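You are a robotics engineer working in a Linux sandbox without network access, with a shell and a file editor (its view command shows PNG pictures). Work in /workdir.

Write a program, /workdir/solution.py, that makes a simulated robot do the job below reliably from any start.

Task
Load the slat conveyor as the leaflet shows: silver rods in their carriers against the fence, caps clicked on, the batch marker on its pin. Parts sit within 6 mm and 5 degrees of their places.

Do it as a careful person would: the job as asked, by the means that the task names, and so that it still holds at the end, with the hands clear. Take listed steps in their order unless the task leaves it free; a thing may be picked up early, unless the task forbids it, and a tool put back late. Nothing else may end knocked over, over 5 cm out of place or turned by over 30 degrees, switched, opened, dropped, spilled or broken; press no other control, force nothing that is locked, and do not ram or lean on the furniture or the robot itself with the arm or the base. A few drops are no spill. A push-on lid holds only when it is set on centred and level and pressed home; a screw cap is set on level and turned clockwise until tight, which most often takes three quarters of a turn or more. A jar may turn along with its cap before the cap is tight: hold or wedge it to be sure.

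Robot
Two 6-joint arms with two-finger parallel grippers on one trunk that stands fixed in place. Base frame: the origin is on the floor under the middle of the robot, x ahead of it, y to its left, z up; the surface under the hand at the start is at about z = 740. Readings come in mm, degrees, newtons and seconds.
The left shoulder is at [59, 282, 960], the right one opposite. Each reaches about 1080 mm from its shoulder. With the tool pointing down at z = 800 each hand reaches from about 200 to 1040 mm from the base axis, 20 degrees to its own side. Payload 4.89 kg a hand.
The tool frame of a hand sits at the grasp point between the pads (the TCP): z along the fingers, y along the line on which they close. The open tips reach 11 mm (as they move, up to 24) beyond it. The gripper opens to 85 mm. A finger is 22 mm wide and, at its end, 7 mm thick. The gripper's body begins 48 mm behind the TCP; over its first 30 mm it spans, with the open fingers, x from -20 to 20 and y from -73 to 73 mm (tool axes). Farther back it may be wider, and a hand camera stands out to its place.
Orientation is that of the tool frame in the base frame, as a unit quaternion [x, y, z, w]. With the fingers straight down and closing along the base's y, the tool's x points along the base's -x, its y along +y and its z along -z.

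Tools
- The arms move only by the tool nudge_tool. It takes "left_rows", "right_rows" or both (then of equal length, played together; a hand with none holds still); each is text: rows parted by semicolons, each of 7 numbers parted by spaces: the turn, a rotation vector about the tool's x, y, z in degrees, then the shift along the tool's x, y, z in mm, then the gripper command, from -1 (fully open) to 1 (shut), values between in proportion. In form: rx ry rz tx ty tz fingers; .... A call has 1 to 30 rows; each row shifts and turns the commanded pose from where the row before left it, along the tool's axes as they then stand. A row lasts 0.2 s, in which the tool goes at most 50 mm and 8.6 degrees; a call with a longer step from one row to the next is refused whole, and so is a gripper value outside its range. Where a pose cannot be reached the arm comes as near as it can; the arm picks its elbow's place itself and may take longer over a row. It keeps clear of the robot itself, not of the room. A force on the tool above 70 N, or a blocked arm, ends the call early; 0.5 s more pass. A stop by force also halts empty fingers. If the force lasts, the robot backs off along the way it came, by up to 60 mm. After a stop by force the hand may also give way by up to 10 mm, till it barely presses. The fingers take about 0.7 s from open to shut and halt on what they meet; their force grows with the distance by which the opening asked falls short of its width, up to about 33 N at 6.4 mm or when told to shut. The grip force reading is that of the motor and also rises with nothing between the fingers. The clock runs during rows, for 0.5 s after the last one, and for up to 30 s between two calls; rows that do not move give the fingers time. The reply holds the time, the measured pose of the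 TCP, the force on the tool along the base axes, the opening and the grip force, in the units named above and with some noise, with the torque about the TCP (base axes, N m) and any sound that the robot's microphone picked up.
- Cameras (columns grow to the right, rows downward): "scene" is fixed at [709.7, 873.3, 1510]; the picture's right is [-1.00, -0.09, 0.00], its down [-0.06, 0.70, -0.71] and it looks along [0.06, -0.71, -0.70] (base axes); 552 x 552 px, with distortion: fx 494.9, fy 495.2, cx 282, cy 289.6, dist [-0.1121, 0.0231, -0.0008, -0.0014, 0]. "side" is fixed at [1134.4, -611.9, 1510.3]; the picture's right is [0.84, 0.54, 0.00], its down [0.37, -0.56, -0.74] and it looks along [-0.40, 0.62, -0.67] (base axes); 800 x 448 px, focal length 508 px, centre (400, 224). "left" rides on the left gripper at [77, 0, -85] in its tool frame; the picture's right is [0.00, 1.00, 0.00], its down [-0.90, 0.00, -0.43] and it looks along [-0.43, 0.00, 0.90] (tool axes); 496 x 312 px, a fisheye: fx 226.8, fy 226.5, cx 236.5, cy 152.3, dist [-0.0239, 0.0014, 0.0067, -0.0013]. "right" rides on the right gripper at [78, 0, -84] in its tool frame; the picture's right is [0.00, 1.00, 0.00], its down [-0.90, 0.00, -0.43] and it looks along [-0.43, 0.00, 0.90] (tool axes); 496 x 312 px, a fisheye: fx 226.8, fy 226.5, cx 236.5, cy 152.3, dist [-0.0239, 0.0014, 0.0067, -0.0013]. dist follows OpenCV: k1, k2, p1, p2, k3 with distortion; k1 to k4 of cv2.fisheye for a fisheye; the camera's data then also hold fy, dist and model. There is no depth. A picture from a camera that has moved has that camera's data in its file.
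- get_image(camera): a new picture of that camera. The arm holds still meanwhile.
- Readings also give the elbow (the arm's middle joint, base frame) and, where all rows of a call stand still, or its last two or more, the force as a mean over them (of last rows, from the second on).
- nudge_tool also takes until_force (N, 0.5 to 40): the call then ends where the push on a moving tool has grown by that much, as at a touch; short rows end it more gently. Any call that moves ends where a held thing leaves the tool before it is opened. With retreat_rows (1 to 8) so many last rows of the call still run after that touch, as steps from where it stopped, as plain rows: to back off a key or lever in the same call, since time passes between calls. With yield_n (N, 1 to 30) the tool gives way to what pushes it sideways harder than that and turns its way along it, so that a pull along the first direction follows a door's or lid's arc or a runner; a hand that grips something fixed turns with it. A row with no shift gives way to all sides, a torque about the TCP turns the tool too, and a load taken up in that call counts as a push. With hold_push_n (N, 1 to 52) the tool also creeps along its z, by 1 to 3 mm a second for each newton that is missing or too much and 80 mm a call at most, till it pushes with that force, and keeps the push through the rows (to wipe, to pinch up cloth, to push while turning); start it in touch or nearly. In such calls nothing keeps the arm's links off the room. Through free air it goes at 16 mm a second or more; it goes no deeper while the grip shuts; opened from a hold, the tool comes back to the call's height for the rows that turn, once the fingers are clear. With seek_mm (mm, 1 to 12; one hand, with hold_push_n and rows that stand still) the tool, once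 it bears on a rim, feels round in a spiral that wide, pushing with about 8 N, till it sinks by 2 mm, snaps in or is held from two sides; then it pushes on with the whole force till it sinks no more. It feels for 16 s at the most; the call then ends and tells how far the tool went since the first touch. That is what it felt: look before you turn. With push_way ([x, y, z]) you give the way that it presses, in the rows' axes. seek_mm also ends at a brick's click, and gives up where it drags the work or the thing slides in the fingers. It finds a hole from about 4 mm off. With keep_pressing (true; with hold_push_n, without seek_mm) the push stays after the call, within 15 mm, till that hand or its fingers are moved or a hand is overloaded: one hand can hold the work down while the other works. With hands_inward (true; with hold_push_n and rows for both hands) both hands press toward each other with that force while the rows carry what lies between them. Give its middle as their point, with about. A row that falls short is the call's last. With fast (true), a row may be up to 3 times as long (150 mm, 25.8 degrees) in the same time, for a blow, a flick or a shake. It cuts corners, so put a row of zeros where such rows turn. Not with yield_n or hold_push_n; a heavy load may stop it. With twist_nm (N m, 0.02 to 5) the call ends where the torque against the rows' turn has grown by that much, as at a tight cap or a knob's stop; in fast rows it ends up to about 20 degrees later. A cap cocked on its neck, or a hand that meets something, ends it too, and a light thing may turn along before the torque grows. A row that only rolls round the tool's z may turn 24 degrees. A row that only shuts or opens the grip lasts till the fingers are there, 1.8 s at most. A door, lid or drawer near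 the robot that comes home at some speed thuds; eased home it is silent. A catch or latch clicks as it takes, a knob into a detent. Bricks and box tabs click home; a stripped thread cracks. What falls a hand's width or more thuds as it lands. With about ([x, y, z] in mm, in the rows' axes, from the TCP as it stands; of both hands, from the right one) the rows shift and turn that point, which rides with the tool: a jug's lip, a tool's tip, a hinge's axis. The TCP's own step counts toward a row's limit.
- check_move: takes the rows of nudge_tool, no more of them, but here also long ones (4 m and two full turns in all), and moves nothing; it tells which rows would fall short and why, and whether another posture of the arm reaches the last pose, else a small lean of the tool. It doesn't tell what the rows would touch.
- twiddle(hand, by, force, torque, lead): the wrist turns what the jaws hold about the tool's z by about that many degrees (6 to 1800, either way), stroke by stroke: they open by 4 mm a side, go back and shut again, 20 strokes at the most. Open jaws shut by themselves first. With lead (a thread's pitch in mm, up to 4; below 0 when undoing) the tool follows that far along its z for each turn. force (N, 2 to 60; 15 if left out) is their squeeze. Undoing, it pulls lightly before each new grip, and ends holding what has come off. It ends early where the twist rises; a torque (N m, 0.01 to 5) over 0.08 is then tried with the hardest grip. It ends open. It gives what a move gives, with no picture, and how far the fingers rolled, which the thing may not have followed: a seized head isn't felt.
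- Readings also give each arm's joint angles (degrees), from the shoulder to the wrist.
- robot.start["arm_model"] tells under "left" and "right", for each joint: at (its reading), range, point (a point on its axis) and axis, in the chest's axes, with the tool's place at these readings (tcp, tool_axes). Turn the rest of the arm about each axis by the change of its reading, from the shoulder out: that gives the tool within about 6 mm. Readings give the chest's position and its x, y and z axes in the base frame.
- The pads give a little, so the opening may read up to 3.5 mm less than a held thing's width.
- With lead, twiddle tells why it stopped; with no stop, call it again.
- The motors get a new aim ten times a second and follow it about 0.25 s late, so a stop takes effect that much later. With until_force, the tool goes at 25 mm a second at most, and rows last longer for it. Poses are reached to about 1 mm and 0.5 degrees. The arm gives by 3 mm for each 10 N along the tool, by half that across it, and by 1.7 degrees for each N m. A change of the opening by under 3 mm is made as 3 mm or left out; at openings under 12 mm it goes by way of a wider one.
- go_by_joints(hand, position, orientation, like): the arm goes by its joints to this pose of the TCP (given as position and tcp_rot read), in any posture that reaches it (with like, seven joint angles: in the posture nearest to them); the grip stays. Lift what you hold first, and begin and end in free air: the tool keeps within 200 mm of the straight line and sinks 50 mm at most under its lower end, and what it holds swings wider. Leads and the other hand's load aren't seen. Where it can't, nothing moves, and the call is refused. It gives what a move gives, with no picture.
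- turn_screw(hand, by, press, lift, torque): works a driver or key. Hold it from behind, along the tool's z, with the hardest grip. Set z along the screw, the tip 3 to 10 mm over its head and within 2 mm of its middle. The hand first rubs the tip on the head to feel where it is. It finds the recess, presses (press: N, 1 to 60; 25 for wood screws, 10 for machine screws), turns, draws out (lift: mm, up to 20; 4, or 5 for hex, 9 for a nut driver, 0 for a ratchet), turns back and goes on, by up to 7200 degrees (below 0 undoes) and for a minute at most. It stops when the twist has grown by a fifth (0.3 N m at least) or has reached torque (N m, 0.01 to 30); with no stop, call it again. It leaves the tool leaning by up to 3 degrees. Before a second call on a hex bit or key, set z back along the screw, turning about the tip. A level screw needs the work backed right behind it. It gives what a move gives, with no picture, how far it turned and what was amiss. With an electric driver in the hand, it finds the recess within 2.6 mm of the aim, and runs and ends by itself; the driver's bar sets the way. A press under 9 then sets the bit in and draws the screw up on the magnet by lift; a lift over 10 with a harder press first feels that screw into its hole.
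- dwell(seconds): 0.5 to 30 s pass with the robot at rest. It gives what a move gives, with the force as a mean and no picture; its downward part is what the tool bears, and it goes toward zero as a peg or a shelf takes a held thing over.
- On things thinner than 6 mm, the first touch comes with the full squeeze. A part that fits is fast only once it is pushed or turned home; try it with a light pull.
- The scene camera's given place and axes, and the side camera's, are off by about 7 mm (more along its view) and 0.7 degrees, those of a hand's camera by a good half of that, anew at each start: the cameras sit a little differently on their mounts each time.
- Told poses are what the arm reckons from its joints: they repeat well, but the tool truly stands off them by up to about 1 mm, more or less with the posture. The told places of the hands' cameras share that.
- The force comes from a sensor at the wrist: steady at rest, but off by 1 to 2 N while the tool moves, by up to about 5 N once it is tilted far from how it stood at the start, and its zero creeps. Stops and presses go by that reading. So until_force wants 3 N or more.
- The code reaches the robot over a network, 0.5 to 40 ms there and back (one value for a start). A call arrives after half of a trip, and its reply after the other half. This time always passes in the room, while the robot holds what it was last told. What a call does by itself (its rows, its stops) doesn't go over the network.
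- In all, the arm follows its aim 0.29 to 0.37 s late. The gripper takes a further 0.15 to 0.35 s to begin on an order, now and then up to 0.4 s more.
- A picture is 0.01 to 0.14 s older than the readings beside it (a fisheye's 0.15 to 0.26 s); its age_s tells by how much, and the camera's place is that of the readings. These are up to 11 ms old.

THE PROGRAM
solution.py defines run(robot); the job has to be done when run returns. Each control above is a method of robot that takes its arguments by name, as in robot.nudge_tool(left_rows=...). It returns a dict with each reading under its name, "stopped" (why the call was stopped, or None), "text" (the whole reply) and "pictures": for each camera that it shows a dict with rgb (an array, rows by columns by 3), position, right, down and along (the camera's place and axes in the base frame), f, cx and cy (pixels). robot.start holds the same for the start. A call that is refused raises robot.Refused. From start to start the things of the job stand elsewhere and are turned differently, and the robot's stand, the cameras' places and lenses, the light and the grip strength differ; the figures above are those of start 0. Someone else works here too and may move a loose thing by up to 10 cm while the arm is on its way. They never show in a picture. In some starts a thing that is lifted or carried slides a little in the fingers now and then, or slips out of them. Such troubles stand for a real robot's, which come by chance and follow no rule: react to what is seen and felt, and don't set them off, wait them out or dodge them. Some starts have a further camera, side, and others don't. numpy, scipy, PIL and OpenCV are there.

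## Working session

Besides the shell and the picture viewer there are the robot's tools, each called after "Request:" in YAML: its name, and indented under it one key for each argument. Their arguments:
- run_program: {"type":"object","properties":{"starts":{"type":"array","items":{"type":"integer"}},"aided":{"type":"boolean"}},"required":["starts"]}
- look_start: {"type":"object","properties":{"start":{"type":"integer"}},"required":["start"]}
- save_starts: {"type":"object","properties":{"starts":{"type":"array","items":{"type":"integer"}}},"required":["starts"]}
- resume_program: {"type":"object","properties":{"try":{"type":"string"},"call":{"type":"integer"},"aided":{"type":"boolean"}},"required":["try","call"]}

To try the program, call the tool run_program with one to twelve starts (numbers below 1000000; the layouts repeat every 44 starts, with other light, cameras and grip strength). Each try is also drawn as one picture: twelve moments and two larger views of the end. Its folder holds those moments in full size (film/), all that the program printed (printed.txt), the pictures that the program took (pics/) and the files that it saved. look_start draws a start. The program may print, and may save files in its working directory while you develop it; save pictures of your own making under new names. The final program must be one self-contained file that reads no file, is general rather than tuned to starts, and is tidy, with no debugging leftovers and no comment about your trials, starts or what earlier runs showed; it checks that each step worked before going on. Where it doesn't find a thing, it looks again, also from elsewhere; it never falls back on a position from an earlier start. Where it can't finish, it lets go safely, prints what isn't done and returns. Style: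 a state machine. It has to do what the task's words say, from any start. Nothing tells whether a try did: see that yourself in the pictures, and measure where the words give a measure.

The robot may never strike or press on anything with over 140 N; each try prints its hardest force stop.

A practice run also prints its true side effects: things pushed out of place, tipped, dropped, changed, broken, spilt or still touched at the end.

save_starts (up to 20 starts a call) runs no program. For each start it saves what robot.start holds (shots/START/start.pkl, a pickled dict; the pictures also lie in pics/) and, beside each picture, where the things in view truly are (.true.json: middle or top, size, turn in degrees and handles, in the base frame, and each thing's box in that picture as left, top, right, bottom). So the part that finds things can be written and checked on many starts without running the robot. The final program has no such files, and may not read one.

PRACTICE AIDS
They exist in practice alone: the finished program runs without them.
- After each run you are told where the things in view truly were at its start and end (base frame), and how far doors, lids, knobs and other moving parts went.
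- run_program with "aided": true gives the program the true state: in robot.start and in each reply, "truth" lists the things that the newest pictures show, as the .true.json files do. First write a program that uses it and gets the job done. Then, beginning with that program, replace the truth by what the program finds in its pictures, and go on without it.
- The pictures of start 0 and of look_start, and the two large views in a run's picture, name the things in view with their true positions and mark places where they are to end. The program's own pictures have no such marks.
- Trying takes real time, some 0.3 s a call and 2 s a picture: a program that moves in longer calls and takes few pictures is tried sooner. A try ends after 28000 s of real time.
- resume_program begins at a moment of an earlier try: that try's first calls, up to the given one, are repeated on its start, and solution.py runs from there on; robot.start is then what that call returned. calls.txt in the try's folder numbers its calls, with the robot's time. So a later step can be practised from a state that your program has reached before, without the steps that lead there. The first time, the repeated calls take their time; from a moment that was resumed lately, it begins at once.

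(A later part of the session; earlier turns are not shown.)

Request:
run_program:
  starts: [20,21,22,23,24,25,26,27,28,29,30,31]

```text
start 20: the program ran to its end; ended at 813 s after 439 calls; force stops 0; side effects: none; picture: runs/025_start20/film.png
truly, at the start (base frame, mm): medium silver rod middle [783.0, -241.0, 752.0], turned -85.0 degrees; thin silver rod middle [830.0, 561.0, 750.0], turned -86.0 degrees; thick silver rod middle [717.0, 399.0, 756.0], turned 90.0 degrees; thin silver rod middle [726.0, -183.0, 750.0], turned 83.0 degrees; medium silver rod middle [709.0, 466.0, 752.0], turned -101.0 degrees; thick silver rod middle [822.0, -341.0, 756.0], turned 64.0 degrees; thin silver rod middle [725.0, 350.0, 750.0], turned -90.0 degrees; batch marker middle [941.0, 421.0, 771.0], turned -170.0 degrees; blue rod cap middle [692.0, 224.0, 749.0], turned -43.0 degrees; red rod cap middle [762.0, 56.0, 749.0], turned -37.0 degrees; yellow rod cap middle [640.0, -39.0, 749.0], turned 93.0 degrees; red rod cap middle [638.0, 282.0, 749.0], turned 30.0 degrees; blue rod cap middle [775.0, -24.0, 749.0], turned 172.0 degrees; yellow rod cap middle [707.0, 143.0, 749.0], turned 142.0 degrees; red rod cap middle [780.0, 167.0, 749.0], turned 140.0 degrees
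truly, at the end (base frame, mm): medium silver rod middle [876.0, 13.0, 843.0], turned -90.0 degrees; thin silver rod middle [876.0, 187.0, 841.0], turned -90.0 degrees; thick silver rod middle [876.0, 128.0, 847.0], turned -90.0 degrees; thin silver rod middle [876.0, -103.0, 841.0], turned -90.0 degrees; medium silver rod middle [876.0, 245.0, 843.0], turned -90.0 degrees; thick silver rod middle [876.0, -45.0, 847.0], turned -90.0 degrees; thin silver rod middle [876.0, 71.0, 841.0], turned -90.0 degrees; batch marker middle [908.0, 303.0, 846.0], turned -140.0 degrees; blue rod cap middle [793.0, 245.0, 843.0], turned 90.0 degrees; red rod cap middle [793.0, -104.0, 841.0], turned 90.0 degrees; yellow rod cap middle [793.0, -45.0, 847.0], turned 90.0 degrees; red rod cap middle [793.0, 187.0, 841.0], turned 90.0 degrees; blue rod cap middle [793.0, 13.0, 843.0], turned 90.0 degrees; yellow rod cap middle [793.0, 128.0, 847.0], turned -90.0 degrees; red rod cap middle [793.0, 71.0, 841.0], turned -90.0 degrees

start 21: the program ran to its end; ended at 776 s after 415 calls; force stops 0; side effects: none; picture: runs/025_start21/film.png
truly, at the start (base frame, mm): medium silver rod middle [521.0, -279.0, 752.0], turned -96.0 degrees; thin silver rod middle [555.0, 508.0, 750.0], turned -98.0 degrees; thick silver rod middle [501.0, 358.0, 756.0], turned 89.0 degrees; thin silver rod middle [550.0, -183.0, 750.0], turned 95.0 degrees; medium silver rod middle [529.0, 420.0, 752.0], turned -93.0 degrees; thick silver rod middle [626.0, -362.0, 756.0], turned 74.0 degrees; thin silver rod middle [563.0, 233.0, 750.0], turned -57.0 degrees; batch marker middle [655.0, 333.0, 771.0], turned -124.0 degrees; blue rod cap middle [433.0, 188.0, 749.0],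 turned -12.0 degrees; red rod cap middle [625.0, 100.0, 749.0], turned -63.0 degrees; yellow rod cap middle [440.0, -31.0, 749.0], turned 174.0 degrees; red rod cap middle [418.0, 287.0, 749.0], turned 92.0 degrees; blue rod cap middle [537.0, -117.0, 749.0], turned -73.0 degrees; yellow rod cap middle [474.0, 111.0, 749.0], turned 40.0 degrees; red rod cap middle [495.0, -50.0, 749.0], turned 169.0 degrees
truly, at the end (base frame, mm): medium silver rod middle [676.0, -37.0, 843.0], turned -90.0 degrees; thin silver rod middle [676.0, 137.0, 841.0], turned -90.0 degrees; thick silver rod middle [676.0, 78.0, 847.0], turned -90.0 degrees; thin silver rod middle [676.0, -153.0, 841.0], turned -90.0 degrees; medium silver rod middle [676.0, 194.0, 843.0], turned -90.0 degrees; thick silver rod middle [676.0, -95.0, 847.0], turned -90.0 degrees; thin silver rod middle [676.0, 20.0, 841.0], turned -90.0 degrees; batch marker middle [708.0, 253.0, 846.0], turned -69.0 degrees; blue rod cap middle [593.0, 195.0, 843.0], turned -90.0 degrees; red rod cap middle [593.0, 20.0, 841.0], turned -90.0 degrees; yellow rod cap middle [593.0, -95.0, 847.0], turned 90.0 degrees; red rod cap middle [593.0, 137.0, 841.0], turned 90.0 degrees; blue rod cap middle [593.0, -36.0, 843.0], turned 90.0 degrees; yellow rod cap middle [593.0, 78.0, 847.0], turned 90.0 degrees; red rod cap middle [593.0, -153.0, 841.0], turned -90.0 degrees

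start 22: the program ran to its end; ended at 924 s after 511 calls; force stops 0; side effects: none; picture: runs/025_start22/film.png
truly, at the start (base frame, mm): medium silver rod middle [726.0, -379.0, 752.0], turned -87.0 degrees; thin silver rod middle [657.0, 404.0, 750.0], turned -99.0 degrees; thick silver rod middle [663.0, 251.0, 756.0], turned 92.0 degrees; thin silver rod middle [654.0, -267.0, 750.0], turned 104.0 degrees; medium silver rod middle [650.0, 315.0, 752.0], turned -96.0 degrees; thick silver rod middle [649.0, -491.0, 756.0], turned 55.0 degrees; thin silver rod middle [684.0, 124.0, 750.0], turned -87.0 degrees; batch marker middle [868.0, 289.0, 771.0], turned -145.0 degrees; blue rod cap middle [768.0, -45.0, 749.0], turned 92.0 degrees; red rod cap middle [617.0, -159.0, 749.0], turned 150.0 degrees; yellow rod cap middle [780.0, -124.0, 749.0], turned -149.0 degrees; red rod cap middle [562.0, 105.0, 749.0], turned 113.0 degrees; blue rod cap middle [727.0, -202.0, 749.0], turned 128.0 degrees; yellow rod cap middle [578.0, 51.0, 749.0], turned 174.0 degrees; red rod cap middle [630.0, 56.0, 749.0], turned 103.0 degrees
truly, at the end (base frame, mm): medium silver rod middle [826.0, -137.0, 843.0], turned -90.0 degrees; thin silver rod middle [826.0, 37.0, 841.0], turned -90.0 degrees; thick silver rod middle [826.0, -21.0, 847.0], turned -90.0 degrees; thin silver rod middle [826.0, -252.0, 841.0], turned -90.0 degrees; medium silver rod middle [826.0, 95.0, 843.0], turned -89.0 degrees; thick silver rod middle [826.0, -195.0, 847.0], turned -90.0 degrees; thin silver rod middle [826.0, -80.0, 841.0], turned -90.0 degrees; batch marker middle [859.0, 153.0, 846.0], turned -146.0 degrees; blue rod cap middle [743.0, 94.0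, 843.0], turned -89.0 degrees; red rod cap middle [743.0, -252.0, 841.0], turned 90.0 degrees; yellow rod cap middle [743.0, -195.0, 847.0], turned 90.0 degrees; red rod cap middle [743.0, 36.0, 841.0], turned 90.0 degrees; blue rod cap middle [743.0, -137.0, 843.0], turned -90.0 degrees; yellow rod cap middle [743.0, -21.0, 847.0], turned 90.0 degrees; red rod cap middle [743.0, -80.0, 841.0], turned 90.0 degrees
carry: a move ended early (stopped in row 6 (right hand): the held thing left the tool; the commanded pose is now the measured one)

start 23: the program ran to its end; ended at 787 s after 432 calls; force stops 0; side effects: none; picture: runs/025_start23/film.png
truly, at the start (base frame, mm): medium silver rod middle [724.0, -266.0, 752.0], turned -87.0 degrees; thin silver rod middle [778.0, 579.0, 750.0], turned -121.0 degrees; thick silver rod middle [666.0, 398.0, 756.0], turned 92.0 degrees; thin silver rod middle [803.0, -201.0, 750.0], turned 79.0 degrees; medium silver rod middle [701.0, 460.0, 752.0], turned -83.0 degrees; thick silver rod middle [776.0, -362.0, 756.0], turned 61.0 degrees; thin silver rod middle [680.0, 339.0, 750.0], turned -86.0 degrees; batch marker middle [837.0, 383.0, 771.0], turned -142.0 degrees; blue rod cap middle [706.0, 251.0, 749.0], turned -28.0 degrees; red rod cap middle [582.0, 149.0, 749.0], turned 179.0 degrees; yellow rod cap middle [627.0, -167.0, 749.0], turned -174.0 degrees; red rod cap middle [601.0, 285.0, 749.0], turned -36.0 degrees; blue rod cap middle [704.0, -17.0, 749.0], turned -3.0 degrees; yellow rod cap middle [704.0, 183.0, 749.0], turned -41.0 degrees; red rod cap middle [751.0, 44.0, 749.0], turned 42.0 degrees
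truly, at the end (base frame, mm): medium silver rod middle [826.0, 13.0, 843.0], turned -90.0 degrees; thin silver rod middle [826.0, 187.0, 841.0], turned -90.0 degrees; thick silver rod middle [826.0, 128.0, 847.0], turned -90.0 degrees; thin silver rod middle [826.0, -104.0, 841.0], turned -90.0 degrees; medium silver rod middle [826.0, 245.0, 843.0], turned -90.0 degrees; thick silver rod middle [826.0, -45.0, 847.0], turned -90.0 degrees; thin silver rod middle [826.0, 71.0, 841.0], turned -90.0 degrees; batch marker middle [857.0, 303.0, 846.0], turned -49.0 degrees; blue rod cap middle [743.0, 245.0, 843.0], turned -90.0 degrees; red rod cap middle [743.0, 70.0, 841.0], turned 89.0 degrees; yellow rod cap middle [743.0, -45.0, 847.0], turned -90.0 degrees; red rod cap middle [743.0, 187.0, 841.0], turned -90.0 degrees; blue rod cap middle [743.0, 14.0, 843.0], turned -90.0 degrees; yellow rod cap middle [743.0, 128.0, 847.0], turned 90.0 degrees; red rod cap middle [743.0, -104.0, 841.0], turned -90.0 degrees

start 24: the program ran to its end; ended at 778 s after 418 calls; force stops 0; side effects: none; picture: runs/025_start24/film.png
truly, at the start (base frame, mm): medium silver rod middle [775.0, -241.0, 752.0], turned -85.0 degrees; thin silver rod middle [809.0, 553.0, 750.0], turned -77.0 degrees; thick silver rod middle [753.0, 415.0, 756.0], turned 93.0 degrees; thin silver rod middle [760.0, -169.0, 750.0], turned 94.0 degrees; medium silver rod middle [781.0, 486.0, 752.0], turned -88.0 degrees; thick silver rod middle [840.0, -315.0, 756.0], turned 76.0 degrees; thin silver rod middle [779.0, 260.0, 750.0], turned -58.0 degrees; batch marker middle [1049.0, 488.0, 771.0], turned 145.0 degrees; blue rod cap middle [744.0, 164.0, 749.0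], turned 64.0 degrees; red rod cap middle [767.0, -48.0, 749.0], turned -34.0 degrees; yellow rod cap middle [817.0, -106.0, 749.0], turned 125.0 degrees; red rod cap middle [697.0, 359.0, 749.0], turned 56.0 degrees; blue rod cap middle [749.0, 67.0, 749.0], turned -139.0 degrees; yellow rod cap middle [845.0, 112.0, 749.0], turned 160.0 degrees; red rod cap middle [696.0, 31.0, 749.0], turned 21.0 degrees
truly, at the end (base frame, mm): medium silver rod middle [926.0, 12.0, 843.0], turned -90.0 degrees; thin silver rod middle [926.0, 187.0, 841.0], turned -90.0 degrees; thick silver rod middle [926.0, 129.0, 847.0], turned -90.0 degrees; thin silver rod middle [926.0, -103.0, 841.0], turned -90.0 degrees; medium silver rod middle [926.0, 245.0, 843.0], turned -90.0 degrees; thick silver rod middle [926.0, -46.0, 847.0], turned -90.0 degrees; thin silver rod middle [926.0, 71.0, 841.0], turned -90.0 degrees; batch marker middle [958.0, 303.0, 846.0], turned 145.0 degrees; blue rod cap middle [843.0, 244.0, 843.0], turned 90.0 degrees; red rod cap middle [843.0, -103.0, 841.0], turned 90.0 degrees; yellow rod cap middle [843.0, -45.0, 847.0], turned -90.0 degrees; red rod cap middle [843.0, 186.0, 841.0], turned 90.0 degrees; blue rod cap middle [843.0, 12.0, 843.0], turned -90.0 degrees; yellow rod cap middle [843.0, 129.0, 847.0], turned -90.0 degrees; red rod cap middle [843.0, 71.0, 841.0], turned 90.0 degrees

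start 25: the program ran to its end; ended at 950 s after 503 calls; force stops 0; side effects: none; picture: runs/025_start25/film.png
truly, at the start (base frame, mm): medium silver rod middle [746.0, -231.0, 752.0], turned -88.0 degrees; thin silver rod middle [862.0, 556.0, 750.0], turned -79.0 degrees; thick silver rod middle [816.0, 403.0, 756.0], turned 92.0 degrees; thin silver rod middle [774.0, -113.0, 750.0], turned 94.0 degrees; medium silver rod middle [749.0, 473.0, 752.0], turned -82.0 degrees; thick silver rod middle [817.0, -316.0, 756.0], turned 75.0 degrees; thin silver rod middle [752.0, 347.0, 750.0], turned -92.0 degrees; batch marker middle [1041.0, 378.0, 771.0], turned -66.0 degrees; blue rod cap middle [686.0, 194.0, 749.0], turned -67.0 degrees; red rod cap middle [830.0, 16.0, 749.0], turned 10.0 degrees; yellow rod cap middle [729.0, -42.0, 749.0], turned 123.0 degrees; red rod cap middle [696.0, 252.0, 749.0], turned 6.0 degrees; blue rod cap middle [661.0, -10.0, 749.0], turned -90.0 degrees; yellow rod cap middle [828.0, 276.0, 749.0], turned -102.0 degrees; red rod cap middle [784.0, 215.0, 749.0], turned -124.0 degrees
truly, at the end (base frame, mm): medium silver rod middle [926.0, 12.0, 843.0], turned -90.0 degrees; thin silver rod middle [926.0, 187.0, 841.0], turned -90.0 degrees; thick silver rod middle [926.0, 128.0, 847.0], turned -90.0 degrees; thin silver rod middle [926.0, -103.0, 841.0], turned -90.0 degrees; medium silver rod middle [926.0, 245.0, 843.0], turned -90.0 degrees; thick silver rod middle [926.0, -45.0, 847.0], turned -90.0 degrees; thin silver rod middle [926.0, 70.0, 841.0], turned -90.0 degrees; batch marker middle [958.0, 303.0, 846.0], turned -65.0 degrees; blue rod cap middle [843.0, 246.0, 843.0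], turned -90.0 degrees; red rod cap middle [843.0, -104.0, 841.0], turned 90.0 degrees; yellow rod cap middle [843.0, -45.0, 847.0], turned 90.0 degrees; red rod cap middle [843.0, 186.0, 841.0], turned 91.0 degrees; blue rod cap middle [843.0, 13.0, 843.0], turned -90.0 degrees; yellow rod cap middle [843.0, 128.0, 847.0], turned 90.0 degrees; red rod cap middle [843.0, 70.0, 841.0], turned 90.0 degrees
grasp: the red cap is no longer where it was

start 26: the program ran to its end; ended at 782 s after 424 calls; force stops 0; side effects: none; picture: runs/025_start26/film.png
truly, at the start (base frame, mm): medium silver rod middle [756.0, -341.0, 752.0], turned -87.0 degrees; thin silver rod middle [780.0, 501.0, 750.0], turned -109.0 degrees; thick silver rod middle [746.0, 318.0, 756.0], turned 93.0 degrees; thin silver rod middle [739.0, -290.0, 750.0], turned 92.0 degrees; medium silver rod middle [713.0, 375.0, 752.0], turned -94.0 degrees; thick silver rod middle [783.0, -466.0, 756.0], turned 121.0 degrees; thin silver rod middle [707.0, 244.0, 750.0], turned -93.0 degrees; batch marker middle [1013.0, 351.0, 771.0], turned -176.0 degrees; blue rod cap middle [670.0, 157.0, 749.0], turned 121.0 degrees; red rod cap middle [756.0, 47.0, 749.0], turned -88.0 degrees; yellow rod cap middle [767.0, -130.0, 749.0], turned -159.0 degrees; red rod cap middle [610.0, 192.0, 749.0], turned -118.0 degrees; blue rod cap middle [650.0, -148.0, 749.0], turned -157.0 degrees; yellow rod cap middle [695.0, -14.0, 749.0], turned -3.0 degrees; red rod cap middle [649.0, -4.0, 749.0], turned -10.0 degrees
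truly, at the end (base frame, mm): medium silver rod middle [876.0, -87.0, 843.0], turned -90.0 degrees; thin silver rod middle [876.0, 87.0, 841.0], turned -90.0 degrees; thick silver rod middle [876.0, 29.0, 847.0], turned -90.0 degrees; thin silver rod middle [876.0, -204.0, 841.0], turned -90.0 degrees; medium silver rod middle [876.0, 145.0, 843.0], turned -90.0 degrees; thick silver rod middle [876.0, -145.0, 847.0], turned -90.0 degrees; thin silver rod middle [876.0, -28.0, 841.0], turned -90.0 degrees; batch marker middle [908.0, 203.0, 846.0], turned -175.0 degrees; blue rod cap middle [793.0, 145.0, 843.0], turned 90.0 degrees; red rod cap middle [793.0, -204.0, 841.0], turned 90.0 degrees; yellow rod cap middle [793.0, -145.0, 847.0], turned -90.0 degrees; red rod cap middle [793.0, 86.0, 841.0], turned -90.0 degrees; blue rod cap middle [793.0, -87.0, 843.0], turned -90.0 degrees; yellow rod cap middle [793.0, 29.0, 847.0], turned 90.0 degrees; red rod cap middle [793.0, -28.0, 841.0], turned -90.0 degrees

start 27: the program ran to its end; ended at 758 s after 416 calls; force stops 0; side effects: none; picture: runs/025_start27/film.png
truly, at the start (base frame, mm): medium silver rod middle [662.0, -270.0, 752.0], turned -88.0 degrees; thin silver rod middle [787.0, 554.0, 750.0], turned -75.0 degrees; thick silver rod middle [675.0, 359.0, 756.0], turned 86.0 degrees; thin silver rod middle [675.0, -230.0, 750.0], turned 90.0 degrees; medium silver rod middle [660.0, 440.0, 752.0], turned -91.0 degrees; thick silver rod middle [726.0, -342.0, 756.0], turned 87.0 degrees; thin silver rod middle [683.0, 298.0, 750.0], turned -88.0 degrees; batch marker middle [850.0, 398.0, 771.0], turned 4.0 degrees; blue rod cap middle [689.0, 159.0, 749.0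], turned -82.0 degrees; red rod cap middle [730.0, 88.0, 749.0], turned -81.0 degrees; yellow rod cap middle [584.0, -165.0, 749.0], turned 77.0 degrees; red rod cap middle [584.0, 161.0, 749.0], turned -12.0 degrees; blue rod cap middle [588.0, -51.0, 749.0], turned 0.0 degrees; yellow rod cap middle [641.0, 88.0, 749.0], turned 117.0 degrees; red rod cap middle [639.0, -51.0, 749.0], turned 149.0 degrees
truly, at the end (base frame, mm): medium silver rod middle [826.0, -36.0, 843.0], turned -90.0 degrees; thin silver rod middle [826.0, 137.0, 841.0], turned -90.0 degrees; thick silver rod middle [826.0, 79.0, 847.0], turned -90.0 degrees; thin silver rod middle [826.0, -152.0, 841.0], turned -90.0 degrees; medium silver rod middle [826.0, 195.0, 843.0], turned -90.0 degrees; thick silver rod middle [826.0, -95.0, 847.0], turned -90.0 degrees; thin silver rod middle [826.0, 21.0, 841.0], turned -90.0 degrees; batch marker middle [858.0, 253.0, 846.0], turned 4.0 degrees; blue rod cap middle [743.0, 195.0, 843.0], turned 90.0 degrees; red rod cap middle [743.0, 136.0, 841.0], turned -90.0 degrees; yellow rod cap middle [743.0, -94.0, 847.0], turned 90.0 degrees; red rod cap middle [743.0, 20.0, 841.0], turned -90.0 degrees; blue rod cap middle [743.0, -36.0, 843.0], turned 91.0 degrees; yellow rod cap middle [743.0, 79.0, 847.0], turned 90.0 degrees; red rod cap middle [743.0, -152.0, 841.0], turned -90.0 degrees

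start 28: the program ran to its end; ended at 832 s after 438 calls; force stops 0; side effects: none; picture: runs/025_start28/film.png
truly, at the start (base frame, mm): medium silver rod middle [696.0, -205.0, 752.0], turned -110.0 degrees; thin silver rod middle [658.0, 599.0, 750.0], turned -71.0 degrees; thick silver rod middle [765.0, 469.0, 756.0], turned 92.0 degrees; thin silver rod middle [675.0, -130.0, 750.0], turned 90.0 degrees; medium silver rod middle [700.0, 521.0, 752.0], turned -93.0 degrees; thick silver rod middle [713.0, -313.0, 756.0], turned 89.0 degrees; thin silver rod middle [681.0, 384.0, 750.0], turned -88.0 degrees; batch marker middle [958.0, 481.0, 771.0], turned -121.0 degrees; blue rod cap middle [632.0, 310.0, 749.0], turned -74.0 degrees; red rod cap middle [686.0, 86.0, 749.0], turned -108.0 degrees; yellow rod cap middle [704.0, 22.0, 749.0], turned 72.0 degrees; red rod cap middle [613.0, 251.0, 749.0], turned 12.0 degrees; blue rod cap middle [673.0, -81.0, 749.0], turned 75.0 degrees; yellow rod cap middle [645.0, 188.0, 749.0], turned 14.0 degrees; red rod cap middle [612.0, 59.0, 749.0], turned 144.0 degrees
truly, at the end (base frame, mm): medium silver rod middle [826.0, 63.0, 843.0], turned -90.0 degrees; thin silver rod middle [826.0, 237.0, 841.0], turned -90.0 degrees; thick silver rod middle [826.0, 179.0, 847.0], turned -90.0 degrees; thin silver rod middle [826.0, -53.0, 841.0], turned -90.0 degrees; medium silver rod middle [826.0, 295.0, 843.0], turned -90.0 degrees; thick silver rod middle [826.0, 5.0, 847.0], turned -90.0 degrees; thin silver rod middle [826.0, 121.0, 841.0], turned -90.0 degrees; batch marker middle [858.0, 353.0, 846.0], turned -121.0 degrees; blue rod cap middle [743.0, 295.0, 843.0], turned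 -90.0 degrees; red rod cap middle [743.0, -53.0, 841.0], turned 90.0 degrees; yellow rod cap middle [743.0, 5.0, 847.0], turned -90.0 degrees; red rod cap middle [743.0, 237.0, 841.0], turned 90.0 degrees; blue rod cap middle [743.0, 63.0, 843.0], turned 90.0 degrees; yellow rod cap middle [743.0, 178.0, 847.0], turned 90.0 degrees; red rod cap middle [743.0, 121.0, 841.0], turned 90.0 degrees
grasp: the yellow cap is no longer where it was

start 29: the program ran to its end; ended at 747 s after 417 calls; force stops 0; side effects: none; picture: runs/025_start29/film.png
truly, at the start (base frame, mm): medium silver rod middle [758.0, -281.0, 752.0], turned -98.0 degrees; thin silver rod middle [748.0, 489.0, 750.0], turned -93.0 degrees; thick silver rod middle [833.0, 354.0, 756.0], turned 95.0 degrees; thin silver rod middle [758.0, -207.0, 750.0], turned 80.0 degrees; medium silver rod middle [820.0, 419.0, 752.0], turned -84.0 degrees; thick silver rod middle [851.0, -359.0, 756.0], turned 97.0 degrees; thin silver rod middle [775.0, 300.0, 750.0], turned -90.0 degrees; batch marker middle [991.0, 360.0, 771.0], turned -14.0 degrees; blue rod cap middle [678.0, 170.0, 749.0], turned -100.0 degrees; red rod cap middle [714.0, -110.0, 749.0], turned -73.0 degrees; yellow rod cap middle [773.0, -141.0, 749.0], turned -35.0 degrees; red rod cap middle [774.0, 252.0, 749.0], turned -107.0 degrees; blue rod cap middle [740.0, -56.0, 749.0], turned -37.0 degrees; yellow rod cap middle [810.0, 170.0, 749.0], turned 164.0 degrees; red rod cap middle [821.0, -37.0, 749.0], turned -109.0 degrees
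truly, at the end (base frame, mm): medium silver rod middle [926.0, -37.0, 844.0], turned -90.0 degrees; thin silver rod middle [926.0, 136.0, 841.0], turned -89.0 degrees; thick silver rod middle [926.0, 79.0, 847.0], turned -90.0 degrees; thin silver rod middle [926.0, -153.0, 841.0], turned -90.0 degrees; medium silver rod middle [926.0, 194.0, 843.0], turned -90.0 degrees; thick silver rod middle [926.0, -94.0, 847.0], turned -90.0 degrees; thin silver rod middle [926.0, 22.0, 841.0], turned -90.0 degrees; batch marker middle [958.0, 253.0, 846.0], turned 46.0 degrees; blue rod cap middle [843.0, 194.0, 843.0], turned -90.0 degrees; red rod cap middle [843.0, 22.0, 841.0], turned -90.0 degrees; yellow rod cap middle [843.0, -94.0, 847.0], turned 90.0 degrees; red rod cap middle [843.0, 136.0, 841.0], turned -89.0 degrees; blue rod cap middle [843.0, -37.0, 843.0], turned 90.0 degrees; yellow rod cap middle [843.0, 78.0, 847.0], turned -90.0 degrees; red rod cap middle [843.0, -153.0, 841.0], turned 90.0 degrees

start 30: the program ran to its end; ended at 759 s after 414 calls; force stops 0; side effects: none; picture: runs/025_start30/film.png
truly, at the start (base frame, mm): medium silver rod middle [753.0, -364.0, 752.0], turned -101.0 degrees; thin silver rod middle [700.0, 481.0, 750.0], turned -85.0 degrees; thick silver rod middle [667.0, 308.0, 756.0], turned 95.0 degrees; thin silver rod middle [684.0, -216.0, 750.0], turned 82.0 degrees; medium silver rod middle [691.0, 377.0, 752.0], turned -96.0 degrees; thick silver rod middle [739.0, -482.0, 756.0], turned 86.0 degrees; thin silver rod middle [673.0, 250.0, 750.0], turned -86.0 degrees; batch marker middle [955.0, 360.0, 771.0], turned 78.0 degrees; blue rod cap middle [704.0, 73.0, 749.0], turned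 29.0 degrees; red rod cap middle [580.0, -75.0, 749.0], turned 99.0 degrees; yellow rod cap middle [704.0, -23.0, 749.0], turned 108.0 degrees; red rod cap middle [609.0, 157.0, 749.0], turned 127.0 degrees; blue rod cap middle [708.0, -125.0, 749.0], turned -32.0 degrees; yellow rod cap middle [701.0, 143.0, 749.0], turned 137.0 degrees; red rod cap middle [617.0, -7.0, 749.0], turned -10.0 degrees
truly, at the end (base frame, mm): medium silver rod middle [826.0, -87.0, 843.0], turned -90.0 degrees; thin silver rod middle [826.0, 86.0, 841.0], turned -89.0 degrees; thick silver rod middle [826.0, 29.0, 847.0], turned -90.0 degrees; thin silver rod middle [826.0, -203.0, 841.0], turned -90.0 degrees; medium silver rod middle [826.0, 144.0, 843.0], turned -90.0 degrees; thick silver rod middle [826.0, -145.0, 847.0], turned -90.0 degrees; thin silver rod middle [826.0, -29.0, 841.0], turned -90.0 degrees; batch marker middle [858.0, 203.0, 846.0], turned 78.0 degrees; blue rod cap middle [743.0, 144.0, 843.0], turned -90.0 degrees; red rod cap middle [743.0, -203.0, 841.0], turned 90.0 degrees; yellow rod cap middle [743.0, -145.0, 847.0], turned -90.0 degrees; red rod cap middle [743.0, 86.0, 841.0], turned 91.0 degrees; blue rod cap middle [743.0, -87.0, 843.0], turned 90.0 degrees; yellow rod cap middle [743.0, 29.0, 847.0], turned -90.0 degrees; red rod cap middle [743.0, -29.0, 841.0], turned -90.0 degrees

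start 31: the program ran to its end; ended at 1105 s after 598 calls; force stops 0; side effects: none; picture: runs/025_start31/film.png
truly, at the start (base frame, mm): medium silver rod middle [707.0, -235.0, 752.0], turned -88.0 degrees; thin silver rod middle [725.0, 557.0, 750.0], turned -112.0 degrees; thick silver rod middle [680.0, 406.0, 756.0], turned 95.0 degrees; thin silver rod middle [710.0, -162.0, 750.0], turned 112.0 degrees; medium silver rod middle [678.0, 471.0, 752.0], turned -96.0 degrees; thick silver rod middle [779.0, -338.0, 756.0], turned 58.0 degrees; thin silver rod middle [675.0, 350.0, 750.0], turned -90.0 degrees; batch marker middle [932.0, 462.0, 771.0], turned 52.0 degrees; blue rod cap middle [755.0, 165.0, 749.0], turned -96.0 degrees; red rod cap middle [594.0, 44.0, 749.0], turned -62.0 degrees; yellow rod cap middle [765.0, 14.0, 749.0], turned 81.0 degrees; red rod cap middle [631.0, 301.0, 749.0], turned 42.0 degrees; blue rod cap middle [621.0, -77.0, 749.0], turned -12.0 degrees; yellow rod cap middle [655.0, 243.0, 749.0], turned 86.0 degrees; red rod cap middle [631.0, 122.0, 749.0], turned -33.0 degrees
truly, at the end (base frame, mm): medium silver rod middle [826.0, 13.0, 843.0], turned -90.0 degrees; thin silver rod middle [826.0, 187.0, 841.0], turned -90.0 degrees; thick silver rod middle [826.0, 129.0, 847.0], turned -90.0 degrees; thin silver rod middle [826.0, -103.0, 841.0], turned -90.0 degrees; medium silver rod middle [826.0, 245.0, 843.0], turned -90.0 degrees; thick silver rod middle [826.0, -45.0, 847.0], turned -90.0 degrees; thin silver rod middle [826.0, 71.0, 841.0], turned -90.0 degrees; batch marker middle [858.0, 303.0, 846.0], turned 53.0 degrees; blue rod cap middle [743.0, 13.0, 843.0], turned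 -90.0 degrees; red rod cap middle [743.0, -103.0, 841.0], turned -90.0 degrees; yellow rod cap middle [743.0, -45.0, 847.0], turned -90.0 degrees; red rod cap middle [743.0, 187.0, 841.0], turned 90.0 degrees; blue rod cap middle [743.0, 245.0, 843.0], turned -90.0 degrees; yellow rod cap middle [743.0, 129.0, 847.0], turned 90.0 degrees; red rod cap middle [743.0, 71.0, 841.0], turned -90.0 degrees
carry: a move ended early (stopped in row 21 (left hand): the held thing left the tool; the commanded pose is now the measured one)
carry: a move ended early (stopped in row 9 (left hand): the held thing left the tool; the commanded pose is now the measured one)
grasp: a move ended early (stopped in row 8 (left hand): the held thing left the tool; the commanded pose is now the measured one)
grasp: the yellow cap is no longer where it was
```

```bash
cd /workdir; md5sum solution.py w/final_v1.py; wc -l solution.py; ls runs | tail -15; ls runs/025_start31
```

```text
eeb22820cce852f41184c5437bcecca4  solution.py
eeb22820cce852f41184c5437bcecca4  w/final_v1.py
1912 solution.py
024_start150
024_start151
024_start177
025_start20
025_start21
025_start22
025_start23
025_start24
025_start25
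025_start26
025_start27
025_start28
025_start29
025_start30
025_start31
calls.txt
film
film.png
pics
printed.txt
solution.py
```

View /workdir/runs/025_start31/film.png

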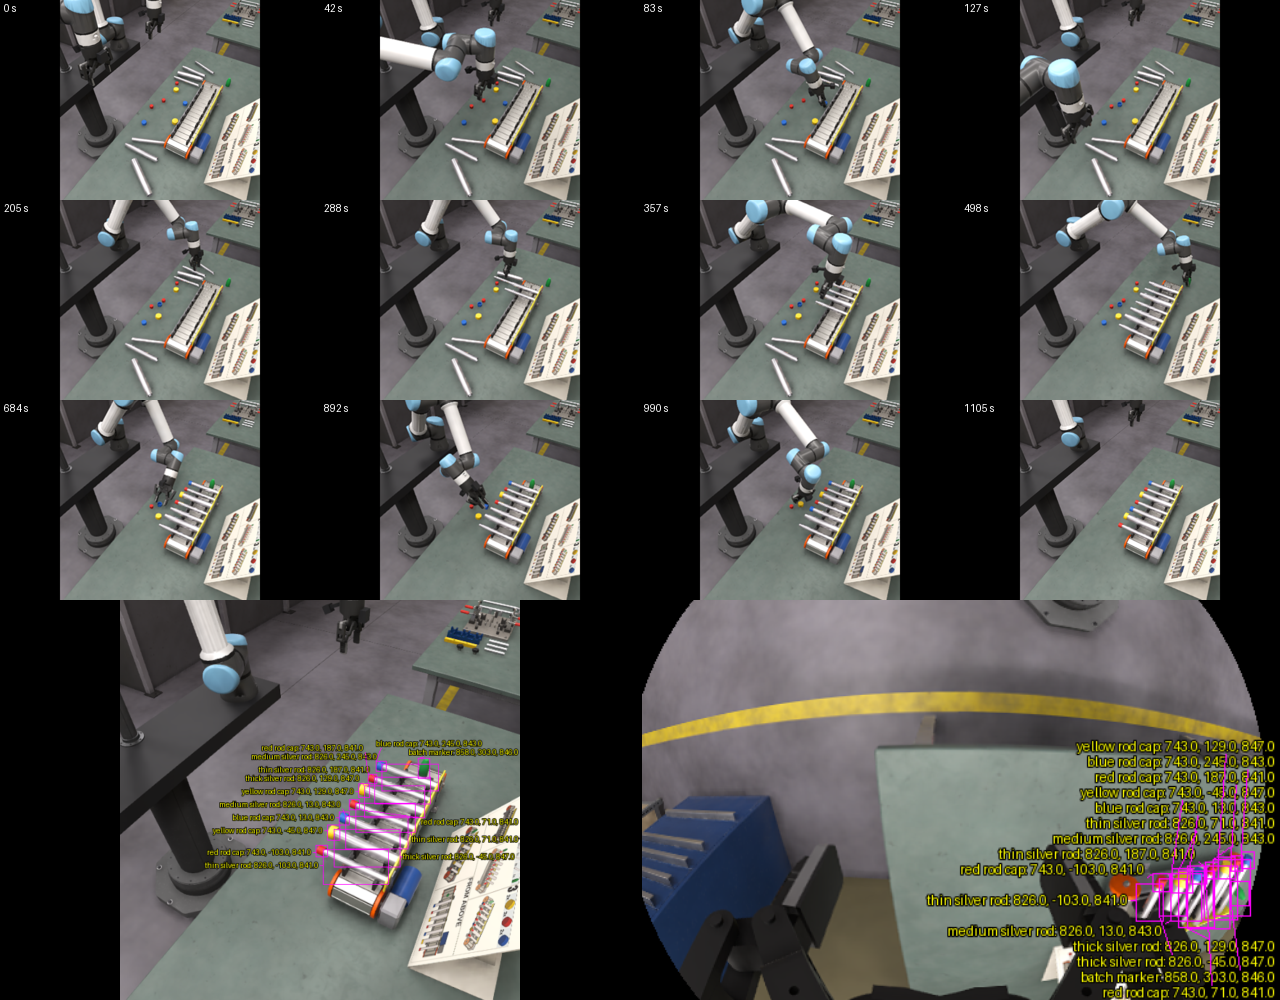

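```bash
cd /workdir; cat runs/025_start31/printed.txt; echo ------; cat runs/025_start22/printed.txt; echo -----; sed -n 1,140p solution.py
```

```text
carry: a move ended early (stopped in row 21 (left hand): the held thing left the tool; the commanded pose is now the measured one)
carry: a move ended early (stopped in row 9 (left hand): the held thing left the tool; the commanded pose is now the measured one)
grasp: a move ended early (stopped in row 8 (left hand): the held thing left the tool; the commanded pose is now the measured one)
grasp: the yellow cap is no longer where it was
------
carry: a move ended early (stopped in row 6 (right hand): the held thing left the tool; the commanded pose is now the measured one)
-----
"""Loads the slat conveyor: rods against the fence, marker on its pin, caps clicked on.

Lengths are in mm and angles in degrees. All planning is done in the conveyor's
frame: its origin is on the table midway between the wheels, X points at the
fence, Y at the pin and Z up. A tool pose is [X, Y, Z, yaw, pitch]. With yaw and
pitch 0 the fingers point down and close along Y; pitch swings them toward +X.
"""
import copy
import functools
import itertools
from dataclasses import dataclass, field, replace
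from enum import Enum, auto

import cv2
import numpy as np
from scipy.ndimage import gaussian_filter1d
from scipy.optimize import least_squares
from scipy.spatial.transform import Rotation

X, Y, Z = np.eye(3)

# The conveyor, and the load that the leaflet shows from the pin's end on.
TABLE_HEIGHT = 740.0
TABLE_AREA = np.array([[-315.0, -660.0], [420.0, 660.0]])
BELT_TOP, SLAT_PITCH = 75.2, 29.0
CARRIER_PLATES, CARRIER_HALF_WIDTH, NOTCH_BOTTOM = ((-45.8, -38.4), (32.5, 39.8)), 23.9, 91.3
WHEEL_FACES, WHEEL_Y, WHEEL_Z, WHEEL_RADIUS = (52.9, 61.3), 232.3, 40.7, 36.4
FENCE = np.array([[58.3, -225.0, 88.7], [63.4, 199.6, 125.0]])
LABEL = np.array([[-61.6, -100.2, 31.3], [-61.6, 100.2, 57.6]])
PIN, PIN_LENGTH = np.array([0.0, 203.0, BELT_TOP]), 28.0
SLOT_SIZES = (25, 20, 32, 20, 25, 32, 20)
SLOT_Y = (5 - 2 * np.arange(7)) * SLAT_PITCH
CAP_COLOURS = {20: "red", 25: "blue", 32: "yellow"}
ROD_LENGTH, NECK_LENGTH, NECK_STEP = 180.0, 17.0, 1.8
CAP_LENGTH, CAP_ENGAGED = 18.0, 15.5
MARKER_LENGTH, MARKER_SIZE = 62.0, 28
LEAFLET_WIDTH, LEAFLET_LENGTH, LEAFLET_LEAN = 420.0, 300.0, 30.0

FULL_OPENING = 85.0


def unit(v):
    v = np.asarray(v, float)
    return v / (np.linalg.norm(v, axis=-1, keepdims=True) + 1e-12)


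def wrap(angle):
    return (angle + 180.0) % 360.0 - 180.0


def heading(v):
    return np.degrees(np.arctan2(v[1], v[0]))


def level(angle):
    return np.array([np.cos(np.radians(angle)), np.sin(np.radians(angle)), 0.0])


def turn(vector):
    return cv2.Rodrigues(np.radians(np.asarray(vector, float)))[0]


def turn_between(first, second):
    """The rotation vector, in the first axes, that takes them to the second."""
    return np.degrees(Rotation.from_matrix(first.T @ second).as_rotvec())


def grid(*ranges):
    return np.stack(np.meshgrid(*ranges, indexing="ij"), -1).reshape(-1, len(ranges)).astype(float)


def tool_axes(pose):
    """The tool's x, y and z as columns, for one pose or a stack of them."""
    yaw, pitch = np.moveaxis(np.radians(np.asarray(pose, float)[..., 3:]), -1, 0)
    cy, sy, cp, sp = np.cos(yaw), np.sin(yaw), np.cos(pitch), np.sin(pitch)
    rows = ([-cp * cy, -sy, sp * cy], [-cp * sy, cy, sp * sy], [-sp, 0 * sp, -cp])
    return np.stack([np.stack(row, -1) for row in rows], -2)


def shifted(pose, shift):
    return pose + np.r_[shift, 0.0, 0.0]


def between(first, last, step, turn_step=8.3):
    """The poses after the first on the way to the last, in steps no longer than given."""
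    change = last - first
    count = max(np.linalg.norm(change[:3]) / step, np.linalg.norm(change[3:]) / turn_step)
    count = max(1, int(np.ceil(count)))
    return first + np.arange(1, count + 1)[:, None] / count * change


def through(corners, step, turn_step=8.3):
    """The poses after the first on the way through all the corners."""
    return np.vstack([between(first, last, step, turn_step) for first, last in zip(corners, corners[1:])])


class Frame:
    """The conveyor's place in the robot's base frame: x, y, z and yaw."""

    def __init__(self, place):
        self.place = np.array(place, float)
        self.origin, self.axes = self.place[:3], turn(Z * self.place[3])

    def to_base(self, position, axes):
        return position @ self.axes.T + self.origin, self.axes @ axes

    def from_base(self, position, axes):
        return (position - self.origin) @ self.axes, self.axes.T @ axes


class Camera:
    """A picture with the place and the lens that it was taken with."""

    def __init__(self, picture):
        self.rgb = np.ascontiguousarray(picture["rgb"])
        self.position = np.array(picture["position"], float)
        u, _, vt = np.linalg.svd(np.array([picture[k] for k in ("right", "down", "along")], float).T)
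        self.axes = u @ vt
        self.focal = np.array([picture["f"], picture.get("fy", picture["f"])], float)
        self.centre = np.array([picture["cx"], picture["cy"]], float)
        self.dist = np.array(picture.get("dist", np.zeros(5)), float)
        self.fisheye = picture.get("model") == "fisheye"
        self.usable = np.ones(self.rgb.shape[:2], np.float32)
        self.channels = {}

    def placed(self, position, axes):
        other = copy.copy(self)
        other.position, other.axes = position, axes
        return other

    def nudged(self, twist):
        return self.placed(self.position + self.axes @ twist[:3], self.axes @ turn(twist[3:]))

    def within(self, frame):
        return self.placed(*frame.from_base(self.position, self.axes))

    def _stretch(self, square):
        terms = self.dist[:4] if self.fisheye else self.dist[[0, 1, 4]]
        return np.polyval(np.r_[terms[::-1], 1.0], np.minimum(square, 1.7))
```

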